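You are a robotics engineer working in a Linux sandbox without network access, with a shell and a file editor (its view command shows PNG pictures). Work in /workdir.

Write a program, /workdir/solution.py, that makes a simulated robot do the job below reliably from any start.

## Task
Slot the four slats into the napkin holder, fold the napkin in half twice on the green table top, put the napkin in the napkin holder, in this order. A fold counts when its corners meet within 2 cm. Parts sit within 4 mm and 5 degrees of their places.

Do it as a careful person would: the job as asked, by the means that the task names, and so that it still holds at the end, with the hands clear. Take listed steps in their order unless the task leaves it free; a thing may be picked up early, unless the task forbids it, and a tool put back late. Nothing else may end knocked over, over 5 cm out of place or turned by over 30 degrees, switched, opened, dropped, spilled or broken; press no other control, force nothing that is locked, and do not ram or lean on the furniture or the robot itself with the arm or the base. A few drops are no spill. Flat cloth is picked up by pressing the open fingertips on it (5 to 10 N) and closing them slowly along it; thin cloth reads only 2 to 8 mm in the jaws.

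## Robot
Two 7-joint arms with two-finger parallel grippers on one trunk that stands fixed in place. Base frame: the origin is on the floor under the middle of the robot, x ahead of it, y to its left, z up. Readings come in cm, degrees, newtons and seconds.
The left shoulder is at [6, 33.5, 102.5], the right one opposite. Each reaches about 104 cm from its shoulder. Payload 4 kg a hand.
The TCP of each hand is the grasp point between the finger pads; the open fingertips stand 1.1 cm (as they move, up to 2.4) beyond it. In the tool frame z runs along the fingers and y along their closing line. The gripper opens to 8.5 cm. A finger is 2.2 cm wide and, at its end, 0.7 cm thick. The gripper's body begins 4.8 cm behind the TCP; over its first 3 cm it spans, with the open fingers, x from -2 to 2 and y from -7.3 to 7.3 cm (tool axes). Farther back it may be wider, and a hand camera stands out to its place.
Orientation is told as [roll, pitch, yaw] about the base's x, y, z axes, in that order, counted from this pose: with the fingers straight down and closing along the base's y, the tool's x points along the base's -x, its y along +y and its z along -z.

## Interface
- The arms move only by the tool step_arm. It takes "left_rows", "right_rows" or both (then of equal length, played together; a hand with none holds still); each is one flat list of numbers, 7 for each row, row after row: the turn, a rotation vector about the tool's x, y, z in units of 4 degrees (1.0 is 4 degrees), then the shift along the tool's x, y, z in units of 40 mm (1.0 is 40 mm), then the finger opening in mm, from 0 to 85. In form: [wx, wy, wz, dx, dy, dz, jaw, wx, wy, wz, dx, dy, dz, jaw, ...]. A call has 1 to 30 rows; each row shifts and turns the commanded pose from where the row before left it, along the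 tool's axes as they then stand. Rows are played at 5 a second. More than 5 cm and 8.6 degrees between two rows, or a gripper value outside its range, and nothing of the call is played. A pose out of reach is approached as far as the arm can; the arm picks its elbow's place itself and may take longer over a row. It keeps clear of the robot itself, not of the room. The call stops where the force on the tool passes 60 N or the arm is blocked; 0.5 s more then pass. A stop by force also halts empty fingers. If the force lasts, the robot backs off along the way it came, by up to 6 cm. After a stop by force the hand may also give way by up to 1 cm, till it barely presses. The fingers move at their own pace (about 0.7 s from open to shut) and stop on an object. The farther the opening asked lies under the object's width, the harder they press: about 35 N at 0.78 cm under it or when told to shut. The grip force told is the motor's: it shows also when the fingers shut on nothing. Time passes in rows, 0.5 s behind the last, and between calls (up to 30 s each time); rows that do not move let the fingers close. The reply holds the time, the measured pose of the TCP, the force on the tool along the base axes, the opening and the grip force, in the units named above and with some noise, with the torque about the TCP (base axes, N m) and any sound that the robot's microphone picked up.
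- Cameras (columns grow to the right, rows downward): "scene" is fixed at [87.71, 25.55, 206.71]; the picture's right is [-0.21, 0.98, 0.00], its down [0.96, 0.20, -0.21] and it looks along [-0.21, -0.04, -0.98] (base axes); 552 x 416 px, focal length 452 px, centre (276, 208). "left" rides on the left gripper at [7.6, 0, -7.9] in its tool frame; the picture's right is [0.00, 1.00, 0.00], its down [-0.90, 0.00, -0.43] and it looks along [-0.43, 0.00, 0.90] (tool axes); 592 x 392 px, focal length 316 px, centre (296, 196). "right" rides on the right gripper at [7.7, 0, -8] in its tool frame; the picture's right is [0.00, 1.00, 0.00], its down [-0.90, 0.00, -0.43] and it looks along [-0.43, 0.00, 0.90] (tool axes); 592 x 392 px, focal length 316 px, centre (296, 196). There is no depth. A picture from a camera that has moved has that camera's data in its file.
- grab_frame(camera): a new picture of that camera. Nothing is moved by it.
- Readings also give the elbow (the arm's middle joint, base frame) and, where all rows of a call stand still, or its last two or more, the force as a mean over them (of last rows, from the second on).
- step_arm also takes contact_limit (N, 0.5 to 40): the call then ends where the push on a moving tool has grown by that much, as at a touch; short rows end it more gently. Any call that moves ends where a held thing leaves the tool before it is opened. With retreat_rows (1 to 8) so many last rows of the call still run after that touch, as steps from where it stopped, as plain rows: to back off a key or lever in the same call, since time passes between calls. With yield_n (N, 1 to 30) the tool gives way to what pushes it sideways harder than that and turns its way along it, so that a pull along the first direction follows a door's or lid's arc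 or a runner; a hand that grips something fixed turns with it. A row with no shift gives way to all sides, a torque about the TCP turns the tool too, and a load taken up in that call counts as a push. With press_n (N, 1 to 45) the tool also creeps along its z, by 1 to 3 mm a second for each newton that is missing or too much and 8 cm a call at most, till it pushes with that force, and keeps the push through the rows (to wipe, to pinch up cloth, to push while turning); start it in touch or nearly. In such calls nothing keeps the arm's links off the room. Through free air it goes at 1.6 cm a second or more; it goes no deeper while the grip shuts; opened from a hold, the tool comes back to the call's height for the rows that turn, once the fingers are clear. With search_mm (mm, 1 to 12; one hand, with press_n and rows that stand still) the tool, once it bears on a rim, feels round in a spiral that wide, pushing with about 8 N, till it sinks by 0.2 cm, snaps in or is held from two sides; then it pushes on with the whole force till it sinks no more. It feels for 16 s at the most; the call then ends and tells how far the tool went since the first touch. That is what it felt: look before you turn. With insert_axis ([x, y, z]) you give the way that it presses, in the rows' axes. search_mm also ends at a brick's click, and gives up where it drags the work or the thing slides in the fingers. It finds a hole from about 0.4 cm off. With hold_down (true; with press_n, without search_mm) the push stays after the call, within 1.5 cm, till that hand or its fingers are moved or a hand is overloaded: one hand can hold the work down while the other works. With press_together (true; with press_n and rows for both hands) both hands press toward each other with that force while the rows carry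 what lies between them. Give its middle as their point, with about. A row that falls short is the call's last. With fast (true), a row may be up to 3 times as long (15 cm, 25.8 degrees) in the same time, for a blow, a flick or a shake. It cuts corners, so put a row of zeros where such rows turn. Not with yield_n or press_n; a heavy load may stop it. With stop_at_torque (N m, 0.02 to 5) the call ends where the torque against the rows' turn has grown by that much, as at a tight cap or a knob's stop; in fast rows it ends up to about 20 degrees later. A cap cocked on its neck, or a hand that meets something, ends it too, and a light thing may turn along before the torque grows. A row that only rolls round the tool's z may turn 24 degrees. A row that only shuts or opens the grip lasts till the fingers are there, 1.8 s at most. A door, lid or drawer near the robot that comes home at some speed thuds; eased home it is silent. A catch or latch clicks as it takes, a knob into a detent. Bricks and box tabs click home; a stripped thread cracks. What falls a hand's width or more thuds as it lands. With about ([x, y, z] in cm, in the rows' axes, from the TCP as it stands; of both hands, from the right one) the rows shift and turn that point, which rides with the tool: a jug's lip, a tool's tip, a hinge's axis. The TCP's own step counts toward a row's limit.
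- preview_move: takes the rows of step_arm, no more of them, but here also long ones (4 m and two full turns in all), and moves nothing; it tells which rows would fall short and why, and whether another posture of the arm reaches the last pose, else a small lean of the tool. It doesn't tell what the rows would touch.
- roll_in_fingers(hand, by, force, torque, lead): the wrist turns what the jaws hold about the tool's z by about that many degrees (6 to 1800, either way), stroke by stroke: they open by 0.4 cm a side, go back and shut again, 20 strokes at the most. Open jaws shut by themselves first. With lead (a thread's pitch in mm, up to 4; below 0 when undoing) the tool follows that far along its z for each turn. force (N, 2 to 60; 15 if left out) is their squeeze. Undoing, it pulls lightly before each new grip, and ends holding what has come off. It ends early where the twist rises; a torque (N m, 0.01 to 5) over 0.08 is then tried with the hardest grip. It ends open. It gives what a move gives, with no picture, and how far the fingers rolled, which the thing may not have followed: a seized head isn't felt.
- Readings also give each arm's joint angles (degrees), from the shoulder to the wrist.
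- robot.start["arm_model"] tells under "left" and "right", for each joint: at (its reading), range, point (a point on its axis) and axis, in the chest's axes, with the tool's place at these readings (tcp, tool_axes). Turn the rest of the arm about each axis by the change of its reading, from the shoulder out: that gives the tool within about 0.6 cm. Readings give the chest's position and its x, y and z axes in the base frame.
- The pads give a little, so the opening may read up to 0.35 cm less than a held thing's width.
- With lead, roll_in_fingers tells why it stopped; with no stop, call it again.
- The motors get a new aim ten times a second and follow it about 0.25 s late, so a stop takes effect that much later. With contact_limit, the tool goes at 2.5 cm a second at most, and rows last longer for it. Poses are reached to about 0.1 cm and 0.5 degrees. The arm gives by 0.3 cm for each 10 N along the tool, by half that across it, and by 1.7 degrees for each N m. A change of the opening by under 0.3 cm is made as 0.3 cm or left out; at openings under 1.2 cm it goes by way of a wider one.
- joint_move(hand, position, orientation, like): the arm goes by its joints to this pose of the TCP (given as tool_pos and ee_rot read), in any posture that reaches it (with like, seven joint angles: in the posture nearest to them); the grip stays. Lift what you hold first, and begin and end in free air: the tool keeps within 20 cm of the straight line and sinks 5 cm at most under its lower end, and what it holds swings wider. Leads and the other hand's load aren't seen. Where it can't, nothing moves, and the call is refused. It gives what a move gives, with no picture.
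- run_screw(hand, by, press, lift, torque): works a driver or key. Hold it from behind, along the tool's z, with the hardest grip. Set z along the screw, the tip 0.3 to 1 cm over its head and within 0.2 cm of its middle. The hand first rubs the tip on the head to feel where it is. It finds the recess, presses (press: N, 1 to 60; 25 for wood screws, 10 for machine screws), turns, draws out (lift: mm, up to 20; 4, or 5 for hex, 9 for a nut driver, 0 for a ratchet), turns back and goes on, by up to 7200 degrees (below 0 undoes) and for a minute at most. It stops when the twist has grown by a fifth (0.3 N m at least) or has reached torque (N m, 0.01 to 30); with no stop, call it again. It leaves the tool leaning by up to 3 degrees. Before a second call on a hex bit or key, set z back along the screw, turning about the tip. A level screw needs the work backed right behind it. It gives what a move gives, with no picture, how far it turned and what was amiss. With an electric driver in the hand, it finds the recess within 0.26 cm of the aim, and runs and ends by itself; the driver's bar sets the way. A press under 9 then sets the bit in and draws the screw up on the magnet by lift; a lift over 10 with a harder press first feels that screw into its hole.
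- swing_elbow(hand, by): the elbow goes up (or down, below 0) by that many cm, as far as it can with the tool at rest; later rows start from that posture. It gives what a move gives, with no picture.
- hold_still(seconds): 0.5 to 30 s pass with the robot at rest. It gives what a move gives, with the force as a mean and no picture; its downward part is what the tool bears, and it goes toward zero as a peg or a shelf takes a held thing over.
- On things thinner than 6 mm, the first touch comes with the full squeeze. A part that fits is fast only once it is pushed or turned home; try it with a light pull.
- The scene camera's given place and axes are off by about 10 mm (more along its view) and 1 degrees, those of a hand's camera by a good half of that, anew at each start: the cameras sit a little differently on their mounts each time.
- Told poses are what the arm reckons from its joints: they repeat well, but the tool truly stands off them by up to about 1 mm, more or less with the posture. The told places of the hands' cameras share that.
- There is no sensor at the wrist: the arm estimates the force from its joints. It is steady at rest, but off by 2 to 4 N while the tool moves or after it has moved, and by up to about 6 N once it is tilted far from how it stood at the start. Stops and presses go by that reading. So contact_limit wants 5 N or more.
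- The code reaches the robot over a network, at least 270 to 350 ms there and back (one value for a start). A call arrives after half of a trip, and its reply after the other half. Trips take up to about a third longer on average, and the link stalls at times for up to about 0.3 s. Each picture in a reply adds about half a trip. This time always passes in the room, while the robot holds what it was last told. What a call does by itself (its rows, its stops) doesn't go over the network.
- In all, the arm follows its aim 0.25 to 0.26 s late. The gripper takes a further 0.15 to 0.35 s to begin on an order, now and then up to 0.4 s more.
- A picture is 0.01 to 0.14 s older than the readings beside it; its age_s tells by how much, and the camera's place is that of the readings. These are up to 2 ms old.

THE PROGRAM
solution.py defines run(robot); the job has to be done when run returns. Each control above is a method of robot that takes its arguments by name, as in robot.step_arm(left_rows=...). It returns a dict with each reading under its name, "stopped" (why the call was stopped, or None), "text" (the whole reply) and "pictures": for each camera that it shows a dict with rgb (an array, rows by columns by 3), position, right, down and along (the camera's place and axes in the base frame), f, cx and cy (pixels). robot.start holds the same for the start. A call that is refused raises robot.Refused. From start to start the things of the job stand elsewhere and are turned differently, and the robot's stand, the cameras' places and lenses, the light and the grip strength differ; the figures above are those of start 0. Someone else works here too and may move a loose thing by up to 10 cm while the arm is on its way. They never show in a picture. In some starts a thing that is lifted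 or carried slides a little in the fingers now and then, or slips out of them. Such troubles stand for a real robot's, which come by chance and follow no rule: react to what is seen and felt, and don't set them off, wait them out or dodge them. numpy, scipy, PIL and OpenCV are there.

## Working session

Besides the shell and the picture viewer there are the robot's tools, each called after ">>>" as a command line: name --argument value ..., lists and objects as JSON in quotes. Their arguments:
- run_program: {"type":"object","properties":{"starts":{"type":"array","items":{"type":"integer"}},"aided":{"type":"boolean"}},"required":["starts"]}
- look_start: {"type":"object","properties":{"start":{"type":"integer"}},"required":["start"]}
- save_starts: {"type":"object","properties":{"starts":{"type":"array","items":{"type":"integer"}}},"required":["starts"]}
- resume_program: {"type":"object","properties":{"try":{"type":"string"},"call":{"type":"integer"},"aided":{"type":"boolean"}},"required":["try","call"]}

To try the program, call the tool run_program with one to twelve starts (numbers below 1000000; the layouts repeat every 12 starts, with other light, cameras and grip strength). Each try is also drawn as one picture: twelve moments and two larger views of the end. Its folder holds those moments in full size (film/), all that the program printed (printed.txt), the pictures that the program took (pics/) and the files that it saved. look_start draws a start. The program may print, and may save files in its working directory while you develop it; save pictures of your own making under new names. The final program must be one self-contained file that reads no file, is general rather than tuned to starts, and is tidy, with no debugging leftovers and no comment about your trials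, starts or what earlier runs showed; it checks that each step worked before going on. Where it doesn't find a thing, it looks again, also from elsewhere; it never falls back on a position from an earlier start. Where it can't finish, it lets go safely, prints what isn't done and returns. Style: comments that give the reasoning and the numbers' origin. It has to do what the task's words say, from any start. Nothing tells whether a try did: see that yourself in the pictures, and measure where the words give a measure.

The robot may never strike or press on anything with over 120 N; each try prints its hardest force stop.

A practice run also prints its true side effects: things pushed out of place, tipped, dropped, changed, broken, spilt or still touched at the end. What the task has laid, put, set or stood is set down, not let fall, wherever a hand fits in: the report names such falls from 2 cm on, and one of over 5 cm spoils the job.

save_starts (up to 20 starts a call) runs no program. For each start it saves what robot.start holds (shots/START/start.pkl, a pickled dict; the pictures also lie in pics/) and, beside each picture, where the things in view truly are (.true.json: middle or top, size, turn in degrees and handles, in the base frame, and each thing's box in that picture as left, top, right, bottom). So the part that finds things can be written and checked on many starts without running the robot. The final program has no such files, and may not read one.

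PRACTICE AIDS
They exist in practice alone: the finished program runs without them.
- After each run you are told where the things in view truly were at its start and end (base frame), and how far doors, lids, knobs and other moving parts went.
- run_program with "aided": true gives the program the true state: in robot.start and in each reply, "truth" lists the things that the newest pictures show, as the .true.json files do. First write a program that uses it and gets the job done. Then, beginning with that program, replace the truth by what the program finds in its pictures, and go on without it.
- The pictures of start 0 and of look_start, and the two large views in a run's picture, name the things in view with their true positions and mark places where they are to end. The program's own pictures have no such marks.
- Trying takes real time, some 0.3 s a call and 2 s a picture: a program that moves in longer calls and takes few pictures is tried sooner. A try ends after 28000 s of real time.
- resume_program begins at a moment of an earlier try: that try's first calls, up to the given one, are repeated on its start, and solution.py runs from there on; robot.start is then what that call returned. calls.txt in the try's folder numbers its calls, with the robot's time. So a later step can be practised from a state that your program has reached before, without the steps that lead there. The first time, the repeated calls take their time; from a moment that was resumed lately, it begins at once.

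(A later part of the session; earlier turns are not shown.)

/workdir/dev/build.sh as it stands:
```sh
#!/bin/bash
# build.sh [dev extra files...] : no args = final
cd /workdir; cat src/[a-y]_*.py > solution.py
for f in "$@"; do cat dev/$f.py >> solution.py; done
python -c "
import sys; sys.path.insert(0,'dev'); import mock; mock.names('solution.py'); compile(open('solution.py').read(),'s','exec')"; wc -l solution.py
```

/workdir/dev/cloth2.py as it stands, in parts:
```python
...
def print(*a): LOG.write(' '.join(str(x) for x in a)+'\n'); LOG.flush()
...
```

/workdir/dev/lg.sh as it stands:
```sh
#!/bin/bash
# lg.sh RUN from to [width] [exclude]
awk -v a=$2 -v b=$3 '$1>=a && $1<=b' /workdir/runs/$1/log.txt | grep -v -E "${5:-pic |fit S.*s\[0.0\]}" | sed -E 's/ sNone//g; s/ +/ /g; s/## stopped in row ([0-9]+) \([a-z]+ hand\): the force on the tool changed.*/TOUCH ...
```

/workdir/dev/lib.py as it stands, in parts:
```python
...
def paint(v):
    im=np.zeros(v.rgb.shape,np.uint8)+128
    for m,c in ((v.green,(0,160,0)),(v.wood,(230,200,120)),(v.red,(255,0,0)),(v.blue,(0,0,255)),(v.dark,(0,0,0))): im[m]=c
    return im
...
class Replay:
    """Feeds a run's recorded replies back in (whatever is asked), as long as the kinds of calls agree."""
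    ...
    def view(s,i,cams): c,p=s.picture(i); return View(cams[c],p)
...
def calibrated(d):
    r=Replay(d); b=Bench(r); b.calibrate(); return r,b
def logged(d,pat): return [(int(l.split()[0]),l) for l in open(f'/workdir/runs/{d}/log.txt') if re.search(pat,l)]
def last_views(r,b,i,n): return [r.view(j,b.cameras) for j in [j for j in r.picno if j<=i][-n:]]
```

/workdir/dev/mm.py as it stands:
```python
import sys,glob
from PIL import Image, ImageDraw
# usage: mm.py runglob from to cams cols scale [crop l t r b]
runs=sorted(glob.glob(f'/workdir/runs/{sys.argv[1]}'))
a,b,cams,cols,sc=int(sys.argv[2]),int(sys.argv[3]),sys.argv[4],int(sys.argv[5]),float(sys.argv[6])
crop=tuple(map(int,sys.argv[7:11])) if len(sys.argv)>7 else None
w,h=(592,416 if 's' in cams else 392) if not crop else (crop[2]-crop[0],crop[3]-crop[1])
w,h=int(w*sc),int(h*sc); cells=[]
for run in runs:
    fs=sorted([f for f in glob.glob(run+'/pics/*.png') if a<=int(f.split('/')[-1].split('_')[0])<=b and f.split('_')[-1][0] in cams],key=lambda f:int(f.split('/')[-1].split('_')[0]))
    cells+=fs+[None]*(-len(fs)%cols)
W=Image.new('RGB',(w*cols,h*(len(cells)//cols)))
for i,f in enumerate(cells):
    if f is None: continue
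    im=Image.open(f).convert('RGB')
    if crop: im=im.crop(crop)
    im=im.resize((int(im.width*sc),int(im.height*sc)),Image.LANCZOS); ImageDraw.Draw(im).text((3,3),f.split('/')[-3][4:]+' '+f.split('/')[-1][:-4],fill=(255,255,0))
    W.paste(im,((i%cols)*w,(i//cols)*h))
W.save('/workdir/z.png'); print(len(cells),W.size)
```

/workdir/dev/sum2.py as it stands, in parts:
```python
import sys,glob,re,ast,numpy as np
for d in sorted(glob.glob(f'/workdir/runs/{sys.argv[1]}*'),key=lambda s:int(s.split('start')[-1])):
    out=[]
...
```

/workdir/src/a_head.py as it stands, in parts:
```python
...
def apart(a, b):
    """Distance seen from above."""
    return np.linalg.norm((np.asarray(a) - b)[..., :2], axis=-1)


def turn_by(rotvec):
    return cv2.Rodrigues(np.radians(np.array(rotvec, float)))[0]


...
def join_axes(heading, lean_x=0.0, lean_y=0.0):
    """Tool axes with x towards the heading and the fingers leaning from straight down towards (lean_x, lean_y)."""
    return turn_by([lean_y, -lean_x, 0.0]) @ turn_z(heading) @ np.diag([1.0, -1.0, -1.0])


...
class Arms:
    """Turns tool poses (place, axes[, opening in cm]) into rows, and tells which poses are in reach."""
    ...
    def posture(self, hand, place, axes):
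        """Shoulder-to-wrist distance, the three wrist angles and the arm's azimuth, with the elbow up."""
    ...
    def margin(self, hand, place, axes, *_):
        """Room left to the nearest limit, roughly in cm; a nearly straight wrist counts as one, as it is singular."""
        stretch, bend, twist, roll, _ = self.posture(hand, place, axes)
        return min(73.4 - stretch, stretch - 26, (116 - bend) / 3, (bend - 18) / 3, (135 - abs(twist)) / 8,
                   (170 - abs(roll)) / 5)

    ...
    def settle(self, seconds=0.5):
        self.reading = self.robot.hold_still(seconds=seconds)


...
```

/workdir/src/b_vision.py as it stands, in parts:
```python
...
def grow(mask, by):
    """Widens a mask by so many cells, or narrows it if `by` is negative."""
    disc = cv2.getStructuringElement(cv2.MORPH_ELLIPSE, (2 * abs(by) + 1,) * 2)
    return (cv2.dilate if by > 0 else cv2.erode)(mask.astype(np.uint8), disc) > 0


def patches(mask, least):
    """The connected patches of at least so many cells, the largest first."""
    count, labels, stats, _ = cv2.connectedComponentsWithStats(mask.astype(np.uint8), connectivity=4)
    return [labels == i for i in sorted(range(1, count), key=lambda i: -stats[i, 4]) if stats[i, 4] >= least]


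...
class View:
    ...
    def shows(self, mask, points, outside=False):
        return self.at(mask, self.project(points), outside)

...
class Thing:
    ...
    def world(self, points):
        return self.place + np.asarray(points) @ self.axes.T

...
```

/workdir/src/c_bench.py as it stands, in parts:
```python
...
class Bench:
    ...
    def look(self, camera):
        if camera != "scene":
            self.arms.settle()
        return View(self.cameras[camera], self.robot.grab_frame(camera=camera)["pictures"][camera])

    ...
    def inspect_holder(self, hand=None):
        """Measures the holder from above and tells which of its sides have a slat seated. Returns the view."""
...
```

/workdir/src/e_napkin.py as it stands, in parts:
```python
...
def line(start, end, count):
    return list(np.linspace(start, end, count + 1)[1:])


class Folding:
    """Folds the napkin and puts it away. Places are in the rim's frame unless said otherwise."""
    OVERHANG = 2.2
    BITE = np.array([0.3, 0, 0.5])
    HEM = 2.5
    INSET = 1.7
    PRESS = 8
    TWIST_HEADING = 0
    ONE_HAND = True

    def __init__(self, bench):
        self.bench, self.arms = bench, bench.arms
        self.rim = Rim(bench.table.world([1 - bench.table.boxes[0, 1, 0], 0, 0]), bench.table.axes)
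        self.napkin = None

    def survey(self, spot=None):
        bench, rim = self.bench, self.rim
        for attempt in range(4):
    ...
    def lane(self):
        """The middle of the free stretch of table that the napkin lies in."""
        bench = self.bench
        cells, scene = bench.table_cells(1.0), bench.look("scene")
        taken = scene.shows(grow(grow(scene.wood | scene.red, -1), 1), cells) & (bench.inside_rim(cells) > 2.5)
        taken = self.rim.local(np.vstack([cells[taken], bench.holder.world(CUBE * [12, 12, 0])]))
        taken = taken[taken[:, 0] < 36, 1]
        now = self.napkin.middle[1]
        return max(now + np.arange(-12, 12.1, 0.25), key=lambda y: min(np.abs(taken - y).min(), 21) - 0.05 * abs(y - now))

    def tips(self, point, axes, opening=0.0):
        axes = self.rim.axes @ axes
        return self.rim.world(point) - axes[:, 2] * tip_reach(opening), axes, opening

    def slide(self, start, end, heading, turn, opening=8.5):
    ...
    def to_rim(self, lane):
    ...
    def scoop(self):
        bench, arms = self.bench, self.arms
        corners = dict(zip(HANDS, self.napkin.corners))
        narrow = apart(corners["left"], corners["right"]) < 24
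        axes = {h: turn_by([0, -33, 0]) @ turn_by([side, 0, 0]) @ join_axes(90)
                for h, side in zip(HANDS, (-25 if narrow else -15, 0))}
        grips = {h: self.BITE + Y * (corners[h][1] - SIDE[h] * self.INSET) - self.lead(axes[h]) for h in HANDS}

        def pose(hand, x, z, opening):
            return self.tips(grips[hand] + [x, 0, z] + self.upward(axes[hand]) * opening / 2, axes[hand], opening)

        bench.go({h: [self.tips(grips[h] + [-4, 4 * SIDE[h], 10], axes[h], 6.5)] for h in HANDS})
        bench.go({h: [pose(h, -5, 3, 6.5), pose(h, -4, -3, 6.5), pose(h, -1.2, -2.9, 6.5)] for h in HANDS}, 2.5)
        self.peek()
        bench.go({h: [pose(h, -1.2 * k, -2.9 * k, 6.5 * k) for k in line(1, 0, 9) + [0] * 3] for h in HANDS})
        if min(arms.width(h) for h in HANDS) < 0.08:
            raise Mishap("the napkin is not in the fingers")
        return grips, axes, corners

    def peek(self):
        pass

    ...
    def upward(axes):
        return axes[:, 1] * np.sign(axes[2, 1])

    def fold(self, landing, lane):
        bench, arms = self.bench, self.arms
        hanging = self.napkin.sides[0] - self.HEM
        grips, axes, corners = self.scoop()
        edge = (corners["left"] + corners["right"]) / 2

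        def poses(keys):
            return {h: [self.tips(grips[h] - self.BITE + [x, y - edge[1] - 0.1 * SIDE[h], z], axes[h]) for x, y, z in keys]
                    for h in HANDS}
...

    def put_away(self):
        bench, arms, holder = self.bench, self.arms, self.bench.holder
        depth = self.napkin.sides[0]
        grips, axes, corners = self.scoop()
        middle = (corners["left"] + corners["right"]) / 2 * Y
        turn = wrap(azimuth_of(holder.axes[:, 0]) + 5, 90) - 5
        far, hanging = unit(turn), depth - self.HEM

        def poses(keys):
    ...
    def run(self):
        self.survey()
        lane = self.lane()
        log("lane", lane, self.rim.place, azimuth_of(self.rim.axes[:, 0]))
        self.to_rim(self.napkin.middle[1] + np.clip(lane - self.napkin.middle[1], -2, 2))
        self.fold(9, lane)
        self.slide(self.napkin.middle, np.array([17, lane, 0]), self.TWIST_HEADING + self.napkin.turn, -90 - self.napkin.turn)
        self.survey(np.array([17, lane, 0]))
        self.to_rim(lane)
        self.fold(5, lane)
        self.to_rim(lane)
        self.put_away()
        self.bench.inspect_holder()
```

```bash
cd /workdir; dev/lg.sh 022_start14 33 160 230 'mv ' | grep -v 'pic scene' | sed -E 's/ (si|na|sl)\[[^ ]*//g' | awk '{k=$0; sub(/^ *[0-9]+ [0-9.]+ pic [a-z]+/,"",k); if (k!=p) print; p=k}'; ls runs/022_start14/pics | tr '\n' ' ' | sed 's/[0-9]*_[a-z]*.json//g; s/[0-9]*_[a-z]*.true.json//g'
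```

```text
 34 77.9 pic left N[[60.7,43.4,74.1],[58.9,11.1,74.1],[91.1,8.7,74.1],[92.9,41.0,74.1]] top74.1
 37 81.0 < survey O m[76.2,25.6] s[33.8,33.0] t-4.4 f0.92 c[[60.8,43.0],[58.9,11.2],[91.3,8.8],[92.9,40.6]]
 38 81.0 lane 0.71 [49.83, 25.39, 74.04] -0.08
 38 81.0 > to_rim 0.71
 38 81.0 > slide [15.02, 1.47, 0.0] [2.8, 0.71, 0.0] -3.36 3.36
 43 96.4 > survey [14.16, -0.85, 0.0]
 46 101.7 pic left N[[47.9,42.3,73.3],[47.9,10.0,73.5],[80.2,9.5,74.1],[80.0,41.8,74.1]] top74.1
 46 101.7 < survey O m[64.4,25.5] s[33.6,33.0] t-0.9 f0.92 c[[48.2,41.9],[48.0,10.0],[80.3,9.6],[80.1,41.6]]
 46 101.7 carried [[47.89, 42.09, 74.04], [47.83, 10.24, 74.04]]
 46 101.7 > fold 9 0.71
 49 110.7 pic left N[[47.9,42.3,73.3],[47.9,10.0,73.5],[80.2,9.5,74.1],[80.0,41.8,74.1]] top74.1
 54 121.7 pic left N[[55.0,42.2,109.4],[54.9,10.6,109.4],[56.0,9.5,77.7],[57.3,41.8,77.8]] top109.4
 55 121.7 pic right N[[55.0,42.2,109.4],[54.9,10.6,109.4],[56.0,9.5,77.7],[57.4,41.8,77.8]] top109.4
 59 132.8 pic left N[[62.5,42.2,79.7],[62.4,10.4,79.6],[60.0,9.6,74.1],[60.5,42.0,74.1]] top79.7
 59 132.8 corner left [58.85, 42.04, 74.04] [60.53, 41.75, 74.04]
 61 134.7 pic right N[[62.5,42.2,79.7],[62.4,10.4,79.6],[60.0,9.6,74.1],[60.5,42.0,74.1]] top79.7
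 61 134.7 corner right [58.81, 10.12, 74.04] [59.92, 9.41, 74.04]
 63 137.3 pic left N[[61.4,41.9,76.9],[60.8,9.7,77.0],[59.4,9.4,74.1],[60.7,41.8,74.1]] top77.0
 65 141.5 > survey [17.0, 0.71, 0.0]
 69 151.3 pic left N[[59.7,41.7,74.1],[59.3,9.8,74.2],[59.4,9.5,74.1],[60.8,41.8,74.1]] top75.9
 69 151.3 < survey O m[67.5,25.1] s[16.9,33.0] t-1.2 f0.93 c[[60.1,41.5],[59.3,9.5],[75.5,8.8],[76.1,41.0]]
 69 151.3 > slide [17.63, -0.27, 0.0] [17.0, 0.71, 0.0] 88.79 -88.79
 74 165.6 > survey [17.0, 0.71, 0.0]
 77 171.0 pic left N[[82.9,34.8,74.1],[51.3,32.8,74.2],[51.1,32.7,74.1],[83.0,33.7,74.1]] top75.9
 77 171.0 < survey O m[67.1,25.9] s[32.7,16.7] t3.2 f0.92 c[[51.0,32.7],[51.5,16.9],[83.8,19.1],[82.7,34.3]]
 77 171.0 > to_rim 0.71
 77 171.0 > slide [6.42, -0.44, 0.0] [2.8, 0.71, 0.0] 1.79 -1.79
 82 183.0 > survey [13.65, 1.87, 0.0]
 85 188.3 pic left N[[80.1,35.3,74.1],[48.1,34.1,74.1],[47.9,34.0,73.6],[80.2,34.2,74.1]] top75.9
 85 188.3 < survey O m[63.9,26.8] s[33.0,16.8] t1.9 f0.92 c[[48.0,34.1],[48.0,18.1],[80.4,19.6],[79.9,34.8]]
 85 188.3 carried [[48.13, 34.29, 74.04], [48.07, 18.5, 74.04]]
 85 188.3 > fold 5 0.71
 88 196.8 pic left N[[80.1,35.3,74.1],[48.1,34.1,74.1],[47.9,34.0,73.6],[80.2,34.2,74.1]] top75.9
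 93 208.0 pic left N[[53.3,35.1,76.7],[51.2,33.8,108.2],[51.2,33.8,108.0],[53.5,34.1,76.5]] top108.2
 98 219.5 pic left N[[55.2,35.6,74.1],[58.6,33.7,79.6],[58.6,33.7,79.4],[54.4,33.7,74.1]] top79.6
 98 219.5 corner left [54.84, 34.1, 74.04] [59.59, 34.79, 74.04]
 100 221.4 pic right N[[55.2,35.6,74.1],[58.6,33.7,79.6],[58.6,33.7,79.4],[54.4,33.7,74.1]] top79.6
 100 221.4 corner right [54.82, 18.08, 74.04] [59.14, 18.85, 74.04]
 102 224.0 pic left N[[55.9,35.8,74.1],[60.3,34.5,76.8],[60.4,34.4,76.6],[55.1,33.9,74.1]] top77.9
 104 228.1 > survey [13.0, 0.71, 0.0]
 108 238.2 pic left N[[55.7,36.6,74.1],[58.8,35.0,74.4],[58.6,34.8,74.3],[54.6,35.0,74.1]] top77.4
 108 238.2 < survey O m[61.9,26.4] s[18.1,16.8] t-13.3 f0.84 c[[55.9,36.0],[55.0,19.7],[67.0,17.0],[72.1,32.6]]
 108 238.2 > to_rim 0.71
 108 238.2 > slide [10.61, 2.27, 0.0] [2.8, 0.71, 0.0] -2.83 2.83
 113 251.6 > survey [4.27, -0.73, 0.0]
 116 257.0 pic left N[[48.7,34.7,72.5],[50.9,33.4,74.6],[50.7,33.2,74.6],[47.4,33.2,72.4]] top77.3
 116 257.0 < survey O m[54.8,24.8] s[17.1,16.7] t-11.1 f0.87 c[[49.0,34.3],[47.3,18.0],[59.9,15.7],[64.2,31.2]]
 116 257.0 carried [[47.85, 34.13, 74.04], [47.73, 17.8, 74.04]]
 116 257.0 > put_away
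 119 265.9 pic left N[[48.8,34.8,72.5],[50.9,33.4,74.5],[50.7,33.2,74.5],[48.8,33.0,72.0]] top77.3
 120 265.9 pic right N[[48.8,34.7,72.5],[50.9,33.4,74.5],[50.7,33.2,74.5],[48.8,33.0,72.0]] top77.3
 125 285.1 pic left N[[61.5,1.1,76.2],[69.6,-14.1,78.4],[68.9,-10.3,76.5],[61.3,-0.7,76.2]] top79.3
 126 285.1 pic right N[[61.5,1.1,76.1],[69.6,-14.1,78.4],[68.9,-10.3,76.5],[61.3,-0.7,76.2]] top79.3
 127 289.3 > inspect_holder
 131 297.6 pic right N[[58.8,0.9,75.1],[69.5,-14.1,78.1],[67.7,-11.2,76.5],[58.7,-1.5,75.0]] top78.5
 131 297.6 fit H[67.64, -7.53, 75.04] y-1.01 s[0.91] d [-0.04, -0.02, 0.0]
 131 297.6 fit S[78.09, -7.71, 77.04] y89.0 p0.0 r0.0 s[0.0] d [0.0, 0.0, 0.0]
 131 297.6 fit S[67.82, 2.92, 77.04] y179.0 p0.0 r0.0 s[0.0] d [0.0, 0.0, 0.0]
 131 297.6 fit S[57.19, -7.34, 77.04] y-91.0 p0.0 r0.0 s[0.0] d [0.0, 0.0, 0.0]
 131 297.6 fit S[67.45, -17.98, 77.04] y-1.0 p0.0 r0.0 s[0.0] d [0.0, 0.0, 0.0]
 131 297.6 fit H[67.64, -7.53, 75.04] y-1.01 s[0.91] d [-0.0, -0.0, 0.0]
 131 297.6 < inspect_holder view
 132 303.2 end
 000_left.png  000_right.png  000_scene.png  004_scene.png  008_right.png  012_right.png  016_right.png  020_right.png  026_left.png  030_left.png  034_left.png  038_left.png  041_scene.png  042_scene.png  045_left.png  049_left.png  050_scene.png  061_left.png  065_left.png  066_right.png  072_left.png  073_right.png  078_left.png  080_right.png  082_left.png  083_right.png  090_left.png  100_left.png  109_left.png  113_left.png  114_right.png  119_left.png  120_right.png  125_left.png  127_right.png  129_left.png  130_right.png  136_left.png  145_left.png  149_left.png  150_right.png  156_left.png  157_right.png  163_right.png 
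```

```bash
cd /workdir; python dev/mm.py 022_start14 72 163 lr 4 0.66
```

```text
24 (1560, 1548)
```

View /workdir/z.png

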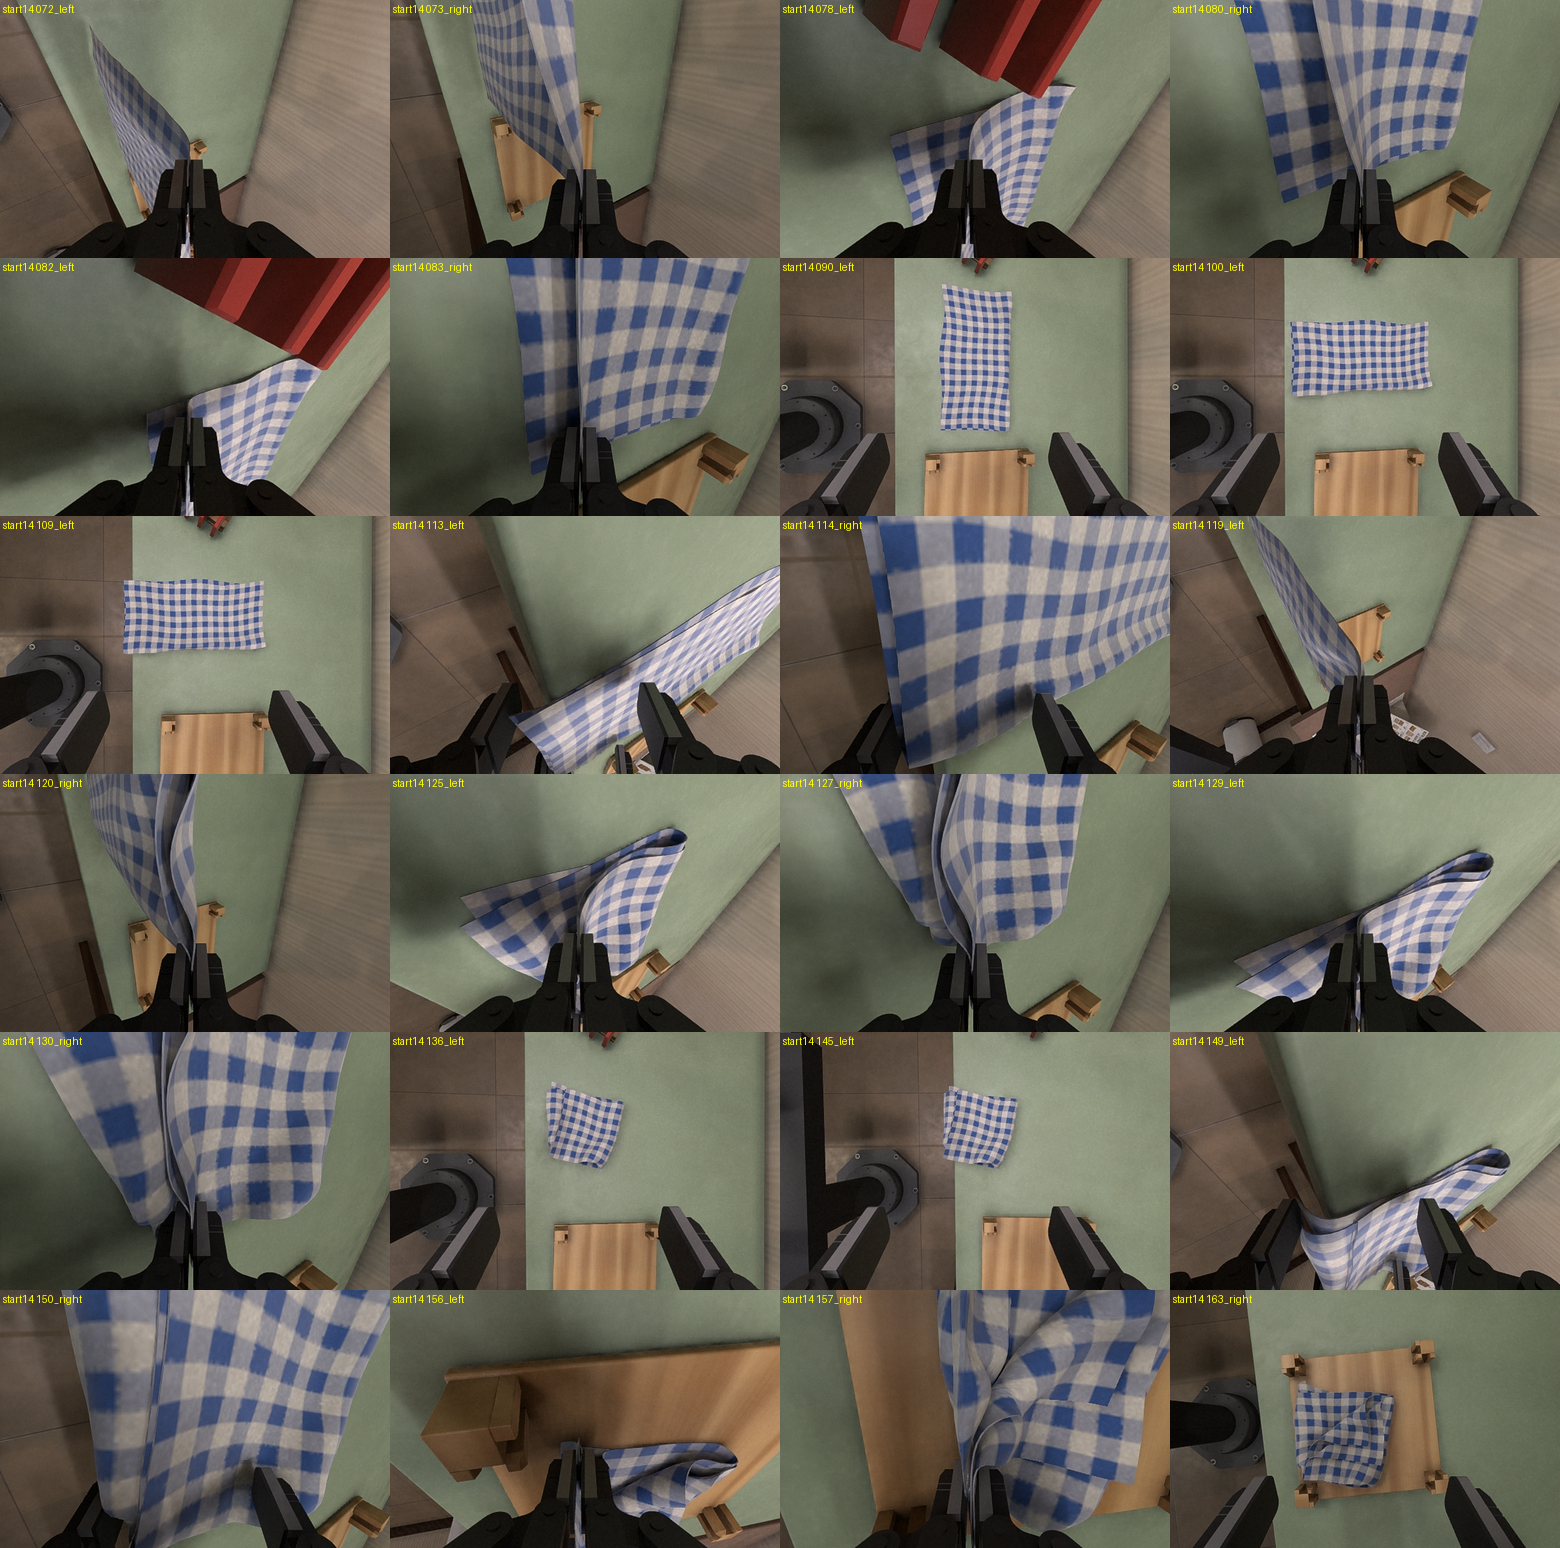

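```bash
cd /workdir; cat > /tmp/t.py <<'E'
exec(open('/workdir/dev/lib.py').read())
ims=[]
for d,idx in (('022_start12',[57]),('022_start14',[59,61,98,100]),('022_start13',[43])):
    r,b=calibrated(d)
    for i in idx:
        v=r.view(i,b.cameras)
        im=paint(v); im[v.cloth&~v.blue]=(255,255,255)
        ims+= [v.rgb.astype(np.uint8),im]
        if i==57:
            sm=cv2.GaussianBlur(v.rgb,(0,0),.7)+4; t=np.log(sm[...,:2]/sm[...,1:])-v.camera.green
            for x in range(150,290,10): print(x,v.rgb[230,x],t[230,x].round(2))
W=np.vstack([np.hstack(ims[i:i+4]) for i in range(0,12,4)])
cv2.imwrite('/workdir/z.png',cv2.resize(W,None,fx=.68,fy=.68,interpolation=cv2.INTER_AREA)[...,::-1])
E
python /tmp/t.py
```

```text
150 [108. 108.  82.] [ 0.01 -0.03]
160 [109. 110.  82.] [-0.   -0.02]
170 [112. 112.  84.] [ 0.   -0.02]
180 [116. 117.  87.] [-0.   -0.01]
190 [109. 110.  82.] [-0.   -0.03]
200 [58. 66. 88.] [-0.1  -0.55]
210 [112. 106. 108.] [ 0.05 -0.32]
220 [161. 144. 122.] [ 0.11 -0.13]
230 [109.  98.  87.] [ 0.1  -0.17]
240 [71. 65. 63.] [ 0.08 -0.26]
250 [66. 63. 66.] [ 0.04 -0.33]
260 [44. 46. 55.] [-0.03 -0.45]
270 [61. 58. 57.] [ 0.06 -0.28]
280 [54. 52. 55.] [ 0.03 -0.34]
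```

View /workdir/z.png

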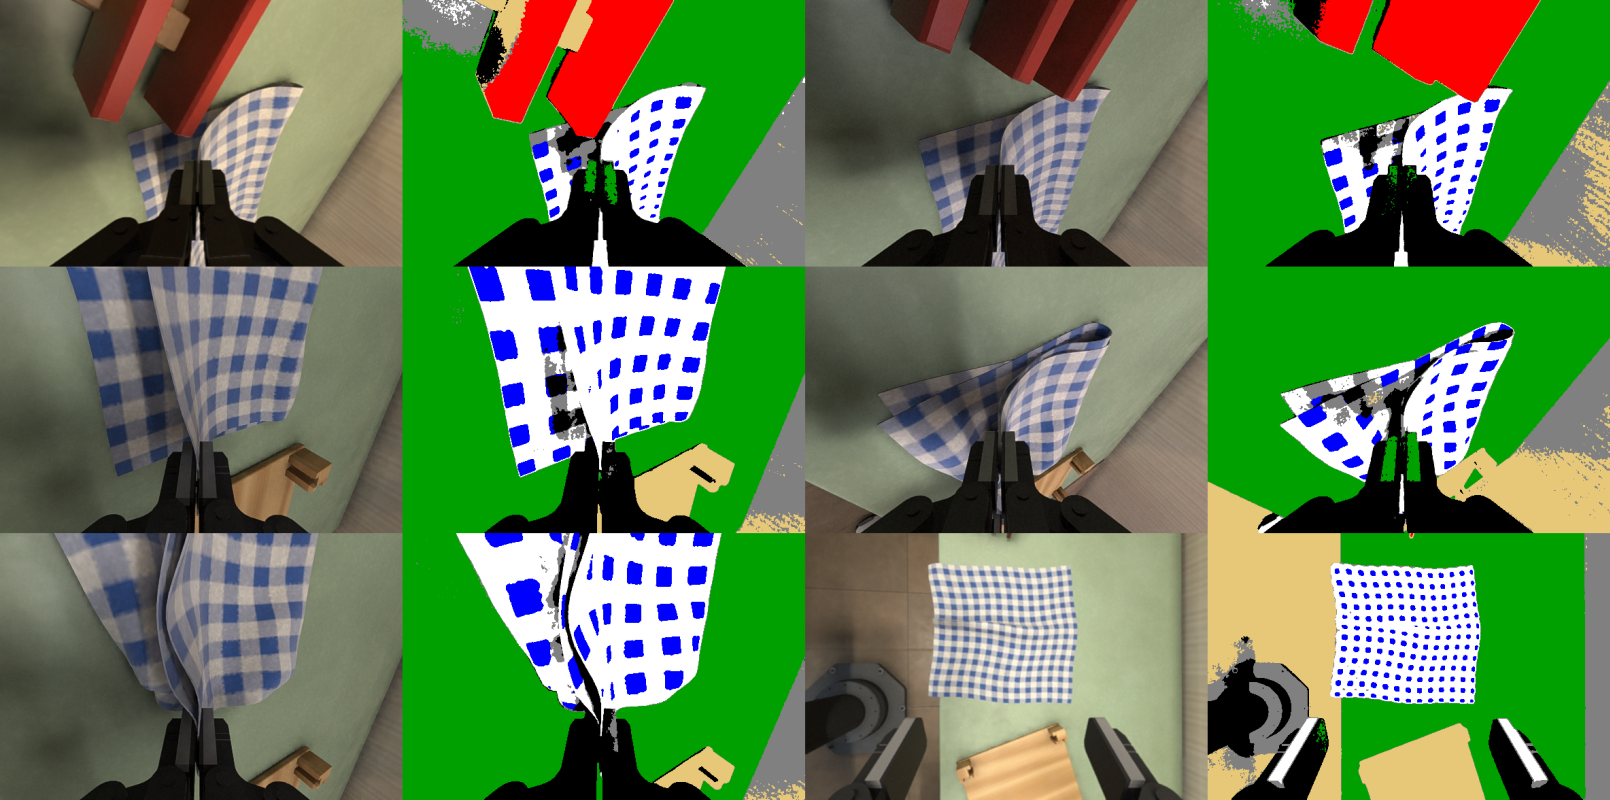

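```bash
cd /workdir; python - <<'E'
import cv2,numpy as np
d='runs/022_start14/pics/'
a=[cv2.imread(d+f+'.png') for f in('125_left','127_right','129_left','130_right')]
b=[cv2.resize(cv2.imread(d+f+'.png')[y:y+196,x:x+296],None,fx=2,fy=2,interpolation=cv2.INTER_CUBIC) for f,x,y in(('136_left',150,40),('109_left',160,50))]
W=np.vstack([np.hstack([a[0],a[1],b[1]]),np.hstack([a[2],a[3],b[0]])])
cv2.imwrite('z.png',np.clip(W*1.3,0,255).astype(np.uint8))
E
dev/lg.sh 022_start14 86 104 220 'pic '
```

```text
 86 194.2 mv 22 l[45.12,37.26,86.36][82,31,-26] F[0.8,-0.8,0.7] w6.52 j[-74,23,23] r[45.16,15.8,85.81][90,33,0] F[0.8,0.7,1.0] w6.52 j[35,41,0]
 87 196.8 mv 8 l[50.57,33.19,75.11][82,30,-26] F[0.3,1.6,0.1] w6.52 j[-122,26,68] r[50.75,19.81,74.96][90,33,0] F[0.5,0.2,0.4] w6.52 j[36,36,-1]
 90 201.3 mv 12 l[48.67,33.46,76.83][82,31,-27] F[1.4,-0.9,1.9] w0.22 j[-121,28,69] r[48.83,19.79,76.68][90,33,0] F[1.6,-0.8,2.8] w0.22 j[36,37,-2]
 91 206.1 mv 18 l[51.0,33.41,108.4][83,31,-26] F[-0.8,-0.7,-0.7] w0.22 j[-42,55,-38] r[50.96,19.9,108.22][90,33,0] F[1.2,1.3,0.9] w0.22 j[28,76,26]
 95 214.5 mv 22 l[72.29,33.13,88.82][82,30,-27] F[-0.2,0.5,0.7] w0.22 j[-39,31,-37] r[72.42,19.88,88.63][90,33,0] F[1.0,-1.5,0.4] w0.22 j[24,74,41]
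 96 218.1 mv 12 l[58.37,33.34,79.81][83,31,-26] F[0.5,0.2,0.0] w0.22 j[-45,1,-12] r[58.51,19.83,79.58][90,33,0] F[1.4,-0.2,2.5] w0.22 j[31,44,13]
 98 219.5 corner left [54.84, 34.1, 74.04] [59.59, 34.79, 74.04]
 100 221.4 corner right [54.82, 18.08, 74.04] [59.14, 18.85, 74.04]
 101 224.0 mv 6 l[60.13,34.07,77.02][82,31,-27] F[0.0,-1.9,0.7] w0.22 j[-43,0,-10] r[59.84,20.6,76.9][90,33,0] F[1.5,0.7,3.2] w0.22 j[31,43,14]
 104 228.1 mv 11 l[57.78,34.09,87.46][82,31,-27] F[-0.2,-0.4,-0.9] w5.0 j[-45,15,-19] r[57.44,20.64,87.27][90,33,0] F[0.9,-0.1,0.2] w5.0 j[29,51,17]
 104 228.1 > survey [13.0, 0.71, 0.0]
```

View /workdir/z.png

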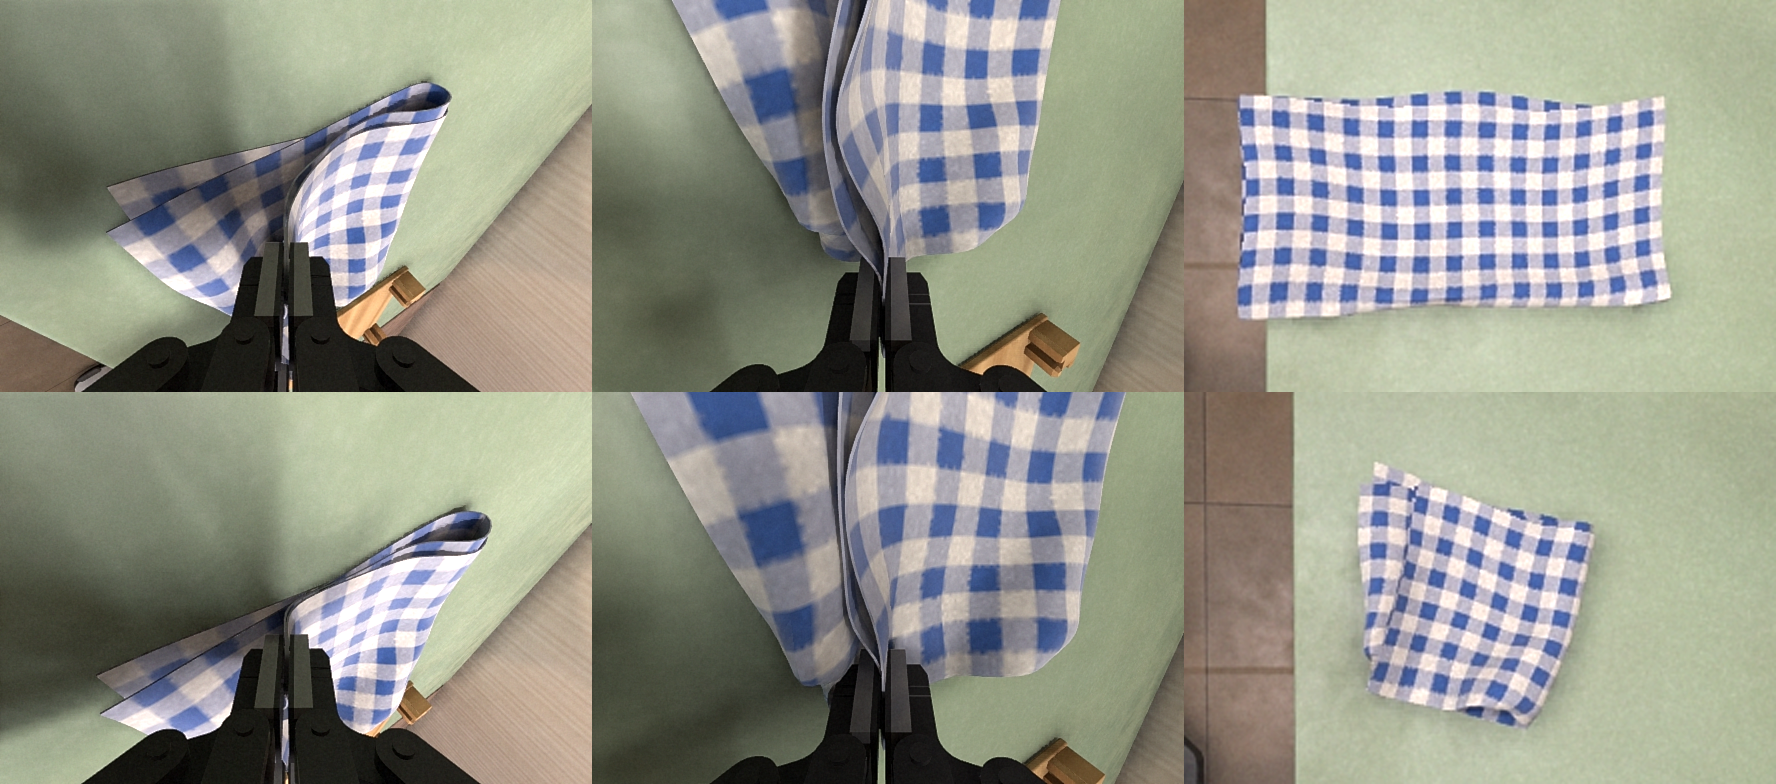

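```bash
cd /workdir; cat > /tmp/t.py <<'E'
exec(open('/workdir/dev/lib.py').read())
r=Replay('022_start14'); a=Arms(r)
for side in (0,10,20):
    ax=turn_by([0,-33,0])@turn_by([side,0,0])@join_axes(90)
    print('right side',side,[(x,y,round(a.margin('right',np.array([x,y,86.])-ax[:,2]*2.4,ax),1)) for x in (75,78,81) for y in (14,18,23)], 'scoop',[np.round(a.posture('right',np.array([50,y,75.]),ax),0).tolist() for y in (8,20)])
for side in (-15,-25,-35):
    ax=turn_by([0,-33,0])@turn_by([side,0,0])@join_axes(90)
    print('left side',side,[(x,y,np.round(a.posture('left',np.array([x,y,z*1.]),ax)[1:4],0).tolist()) for x,z in ((50,75),(60,77),(75,87)) for y in (26,33,43)])
E
python /tmp/t.py
```

```text
right side 0 [(75, 14, np.float64(2.9)), (75, 18, np.float64(0.1)), (75, 23, np.float64(-3.5)), (78, 14, np.float64(0.7)), (78, 18, np.float64(-2.0)), (78, 23, np.float64(-5.5)), (81, 14, np.float64(-1.6)), (81, 18, np.float64(-4.2)), (81, 23, np.float64(-7.6))] scoop [[50.0, 29.0, -69.0, -28.0, 57.0], [60.0, 41.0, -48.0, -8.0, 63.0]]
right side 10 [(75, 14, np.float64(6.5)), (75, 18, np.float64(3.9)), (75, 23, np.float64(0.5)), (78, 14, np.float64(4.2)), (78, 18, np.float64(1.7)), (78, 23, np.float64(-1.6)), (81, 14, np.float64(1.8)), (81, 18, np.float64(-0.6)), (81, 23, np.float64(-3.8))] scoop [[45.0, 19.0, -105.0, -60.0, 53.0], [55.0, 25.0, -63.0, -22.0, 60.0]]
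right side 20 [(75, 14, 2.8), (75, 18, 4.3), (75, 23, np.float64(3.9)), (78, 14, 4.3), (78, 18, np.float64(4.7)), (78, 23, np.float64(1.6)), (81, 14, np.float64(4.4)), (81, 18, np.float64(2.3)), (81, 23, np.float64(-0.7))] scoop [[42.0, 21.0, -156.0, -106.0, 48.0], [51.0, 14.0, -106.0, -62.0, 57.0]]
left side -15 [(50, 26, [41.0, -156.0, -72.0]), (50, 33, [38.0, -141.0, -72.0]), (50, 43, [34.0, -116.0, -62.0]), (60, 26, [23.0, -138.0, -51.0]), (60, 33, [25.0, -122.0, -45.0]), (60, 43, [27.0, -97.0, -32.0]), (75, 26, [22.0, -45.0, 46.0]), (75, 33, [26.0, -48.0, 38.0]), (75, 43, [34.0, -47.0, 32.0])]
left side -25 [(50, 26, [44.0, -133.0, -63.0]), (50, 33, [41.0, -117.0, -58.0]), (50, 43, [40.0, -92.0, -44.0]), (60, 26, [32.0, -114.0, -36.0]), (60, 33, [34.0, -100.0, -30.0]), (60, 43, [39.0, -80.0, -20.0]), (75, 26, [33.0, -60.0, 29.0]), (75, 33, [38.0, -58.0, 26.0]), (75, 43, [47.0, -52.0, 25.0])]
left side -35 [(50, 26, [48.0, -112.0, -53.0]), (50, 33, [46.0, -96.0, -46.0]), (50, 43, [49.0, -75.0, -33.0]), (60, 26, [42.0, -98.0, -27.0]), (60, 33, [45.0, -86.0, -22.0]), (60, 43, [50.0, -70.0, -13.0]), (75, 26, [45.0, -66.0, 21.0]), (75, 33, [51.0, -61.0, 21.0]), (75, 43, [60.0, -55.0, 22.0])]
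```

```bash
cd /workdir; python - <<'E'
s=open('src/e_napkin.py').read()
a=s.index("    def fold("); b=s.index("    def put_away")
s=s[:a]+'''    def bottom_corner(self, hand, expected):
        view = self.bench.look(hand)
        x, y = np.mgrid[-5:5:0.1, -4:4:0.1]
        cells = expected + np.dstack([x, y, 0.1 + 0 * x])
        cloth = view.shows(~view.green & ~view.wood & ~view.red & ~grow(view.dark & ~view.blue, 2), self.rim.world(cells))
        found = patches(grow(grow(cloth & (cells[..., 0] > 0.7), -3), 5) & cloth, 150)
        if not found:
            return None
        cells = cells[found[0]]
        return np.mean([cells[np.argmax(cells @ [-a, b * SIDE[hand], 0])] for a, b in ((1, 0.45), (0.45, 1))], axis=0)

    def fold(self, path, lane):
        bench, arms = self.bench, self.arms
        hanging = self.napkin.sides[0] - 0.6 - self.HEM
        grips, axes, corners = self.scoop()
        edge = (corners["left"] + corners["right"]) / 2

        def poses(keys):
            return {h: [self.tips(grips[h] - self.BITE + [x, y - edge[1] - 0.1 * SIDE[h], z], axes[h]) for x, y, z in keys]
                    for h in HANDS}

        path = [np.array([x, lane, hanging - drop]) for x, drop in path]
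        start, lifted, laid = self.BITE + edge * Y, [3, edge[1], 18], path[-1]
        landing = laid[0] - 18
        bench.go(poses(line(start, lifted, 9) + line(lifted, path[0], 9)))
        arms.settle(1.0)
        self.peek()
        for a, b in zip(path, path[1:]):
            bench.go(poses(line(a, b, int(np.linalg.norm(a - b) / 1.3) + 1)))
            if b is laid or self.FILM:
                self.peek()
        hover = np.array([landing + self.HEM + 4, lane, 4.5])
        bench.go(poses([laid + (hover - laid) * t + (UP - X) * 2.8 * t * (1 - t) for t in line(0, 1, 10)]))
        ways = {}
        for hand in HANDS:
            expected = np.array([landing, lane + corners[hand][1] - edge[1], 0])
            corner = self.bottom_corner(hand, expected)
            log("corner", hand, self.rim.world(expected), corner is not None and self.rim.world(corner))
            corner = expected if corner is None else corner
            goal = (corner + grips[hand] - corners[hand]) * [1, 1, 0] + UP * (grips[hand][2] + 0.3) + X * self.SHORT
            now = grips[hand] - self.BITE + hover - edge * Y
            ways[hand] = [self.tips(p, axes[hand]) for p in line(now, goal + 1.2 * UP, 5) + line(goal + 1.2 * UP, goal, 2)]
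        bench.go(ways)
        self.peek()
        ways = {}
        for hand in HANDS:
            place, turned = arms.pose(hand)
            place, back = place + self.upward(turned) * 0.8, -self.rim.axes[:, 0]
            ways[hand] = [(place + back * d, turned, 1.6) for d in (0, 0, 0, 1, 2, 3, 4)] + [
                (place + back * 5 + UP * 2, turned, 5), (place + back * 3 + UP * 10, turned, 5)]
        bench.go(ways)
        self.survey(np.array([landing + 8, lane, 0]))

'''+s[b:]
s=s.replace("""    TWIST_HEADING = 0
    ONE_HAND = True
""","""    TWIST_HEADING = 90
    SHORT = 0.5
    FILM = False
    PATH1 = [(4.5, -2), (26, 17.65)]
    PATH2 = [(2.5, -2), (24, 17.65)]
""")
s=s.replace("PRESS = 8","PRESS = 7")
s=s.replace("""        return max(now + np.arange(-12, 12.1, 0.25), key=lambda y: min(np.abs(taken - y).min(), 21) - 0.05 * abs(y - now))""",
"""        return max(now + np.arange(-12, 12.1, 0.25), key=lambda y: min(np.abs(taken - y).min(), 20) - 0.01 * y)""")
a=s.index("        self.fold(9, lane)")
s=s[:a]+'''        self.fold(self.PATH1, lane)
        self.slide(self.napkin.middle, np.array([17.5, lane, 0]), self.TWIST_HEADING + self.napkin.turn, -90 - self.napkin.turn)
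        self.survey(np.array([17, lane, 0]))
        self.to_rim(lane)
        self.fold(self.PATH2, lane - 6)
        if self.STOP:
            return
        self.to_rim(lane - 3)
        self.put_away()
        self.bench.inspect_holder()
'''
s=s.replace("    FILM = False\n","    FILM = False\n    STOP = True\n")
s=s.replace("-25 if narrow else -15, 0","-25, 0").replace("        narrow = apart(corners[\"left\"], corners[\"right\"]) < 24\n","")
open('src/e_napkin.py','w').write(s)
E
cat > dev/var.py <<'E'
SLATS = False
_A1=[(2.5,-1.5),(3.5,.3),(9,1.8),(15,5),(20,10),(25,17.65)]
_A2=[(2.5,-1),(3,.5),(11,1.5),(18,4.5),(23,9),(26,15),(26.5,19)]
VARIANT = {2: dict(PATH2=_A1), 3: dict(PATH2=_A1,PATH1=_A1), 4: dict(PATH2=_A2), 5: dict(PATH2=_A2,PATH1=_A2), 8:{}}
E
cat > dev/cs.py <<'E'
"""cloth summary: cs.py runglob"""
import sys,glob,re,json,itertools,numpy as np
for d in sorted(glob.glob(f'/workdir/runs/{sys.argv[1]}')):
    print('==',d.split('/')[-1]); N=None; want=False; last=None
    for l in open(d+'/log.txt'):
        n=l.split()[0] if l.strip() else ''
        m=re.search(r'N(\[\[.*?\]\]) top([\d.]+)',l)
        if m: N=np.array(json.loads(m[1])); top=m[2]
        if re.search(r'!!|Error|variant|##(?!.*changed by)',l): print(' ',re.sub(r' +',' ',l.strip() if '##' not in l else n+' '+l[l.index('##'):].strip())[:170])
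        if re.search(r'> (fold|slide|put_away)',l): want=re.search(r'> (\w+)',l)[1]
        if ' corner ' in l:
            e=re.findall(r'\[[^\]]*\]',l); h=l.split()[3]; low=N[N[:,2]<76.5]
            if len(e)>1:
                c=np.array(json.loads(e[1])); near=low[np.linalg.norm(low[:,:2]-c[:2],axis=1)<5]
                print('   ',n,h,'seen-exp',(c-json.loads(e[0]))[:2].round(1),'true-seen',(near-c)[:,:2].round(1).tolist())
            else: print('   ',n,h,'NOT SEEN')
        if want and ('< survey' in l or '< inspect_holder' in l and want=='put_away'):
            P=[(i,j) for i,j in itertools.combinations(range(4),2) if np.linalg.norm(N[i]-N[j])<7]
            s=re.search(r's\[.*f[\d.]+',l)
            if len(P)==6: g='max %.1f '%max(np.linalg.norm(N[i]-N[j]) for i,j in P)+str((N-N.mean(0)).round(1)[:,:2].tolist()).replace(' ','')
            else: g=' '.join(str((N[i]-N[j])[:2].round(1).tolist()).replace(' ','') for i,j in P)
            if want!='slide' or P or float(top)>74.5: print('  ',n,want,g,'top',top,s[0] if s else '')
            want=False
E
dev/build.sh z_dev cl var
```

```text
UNDEFINED _F in _brief
1438 solution.py
```

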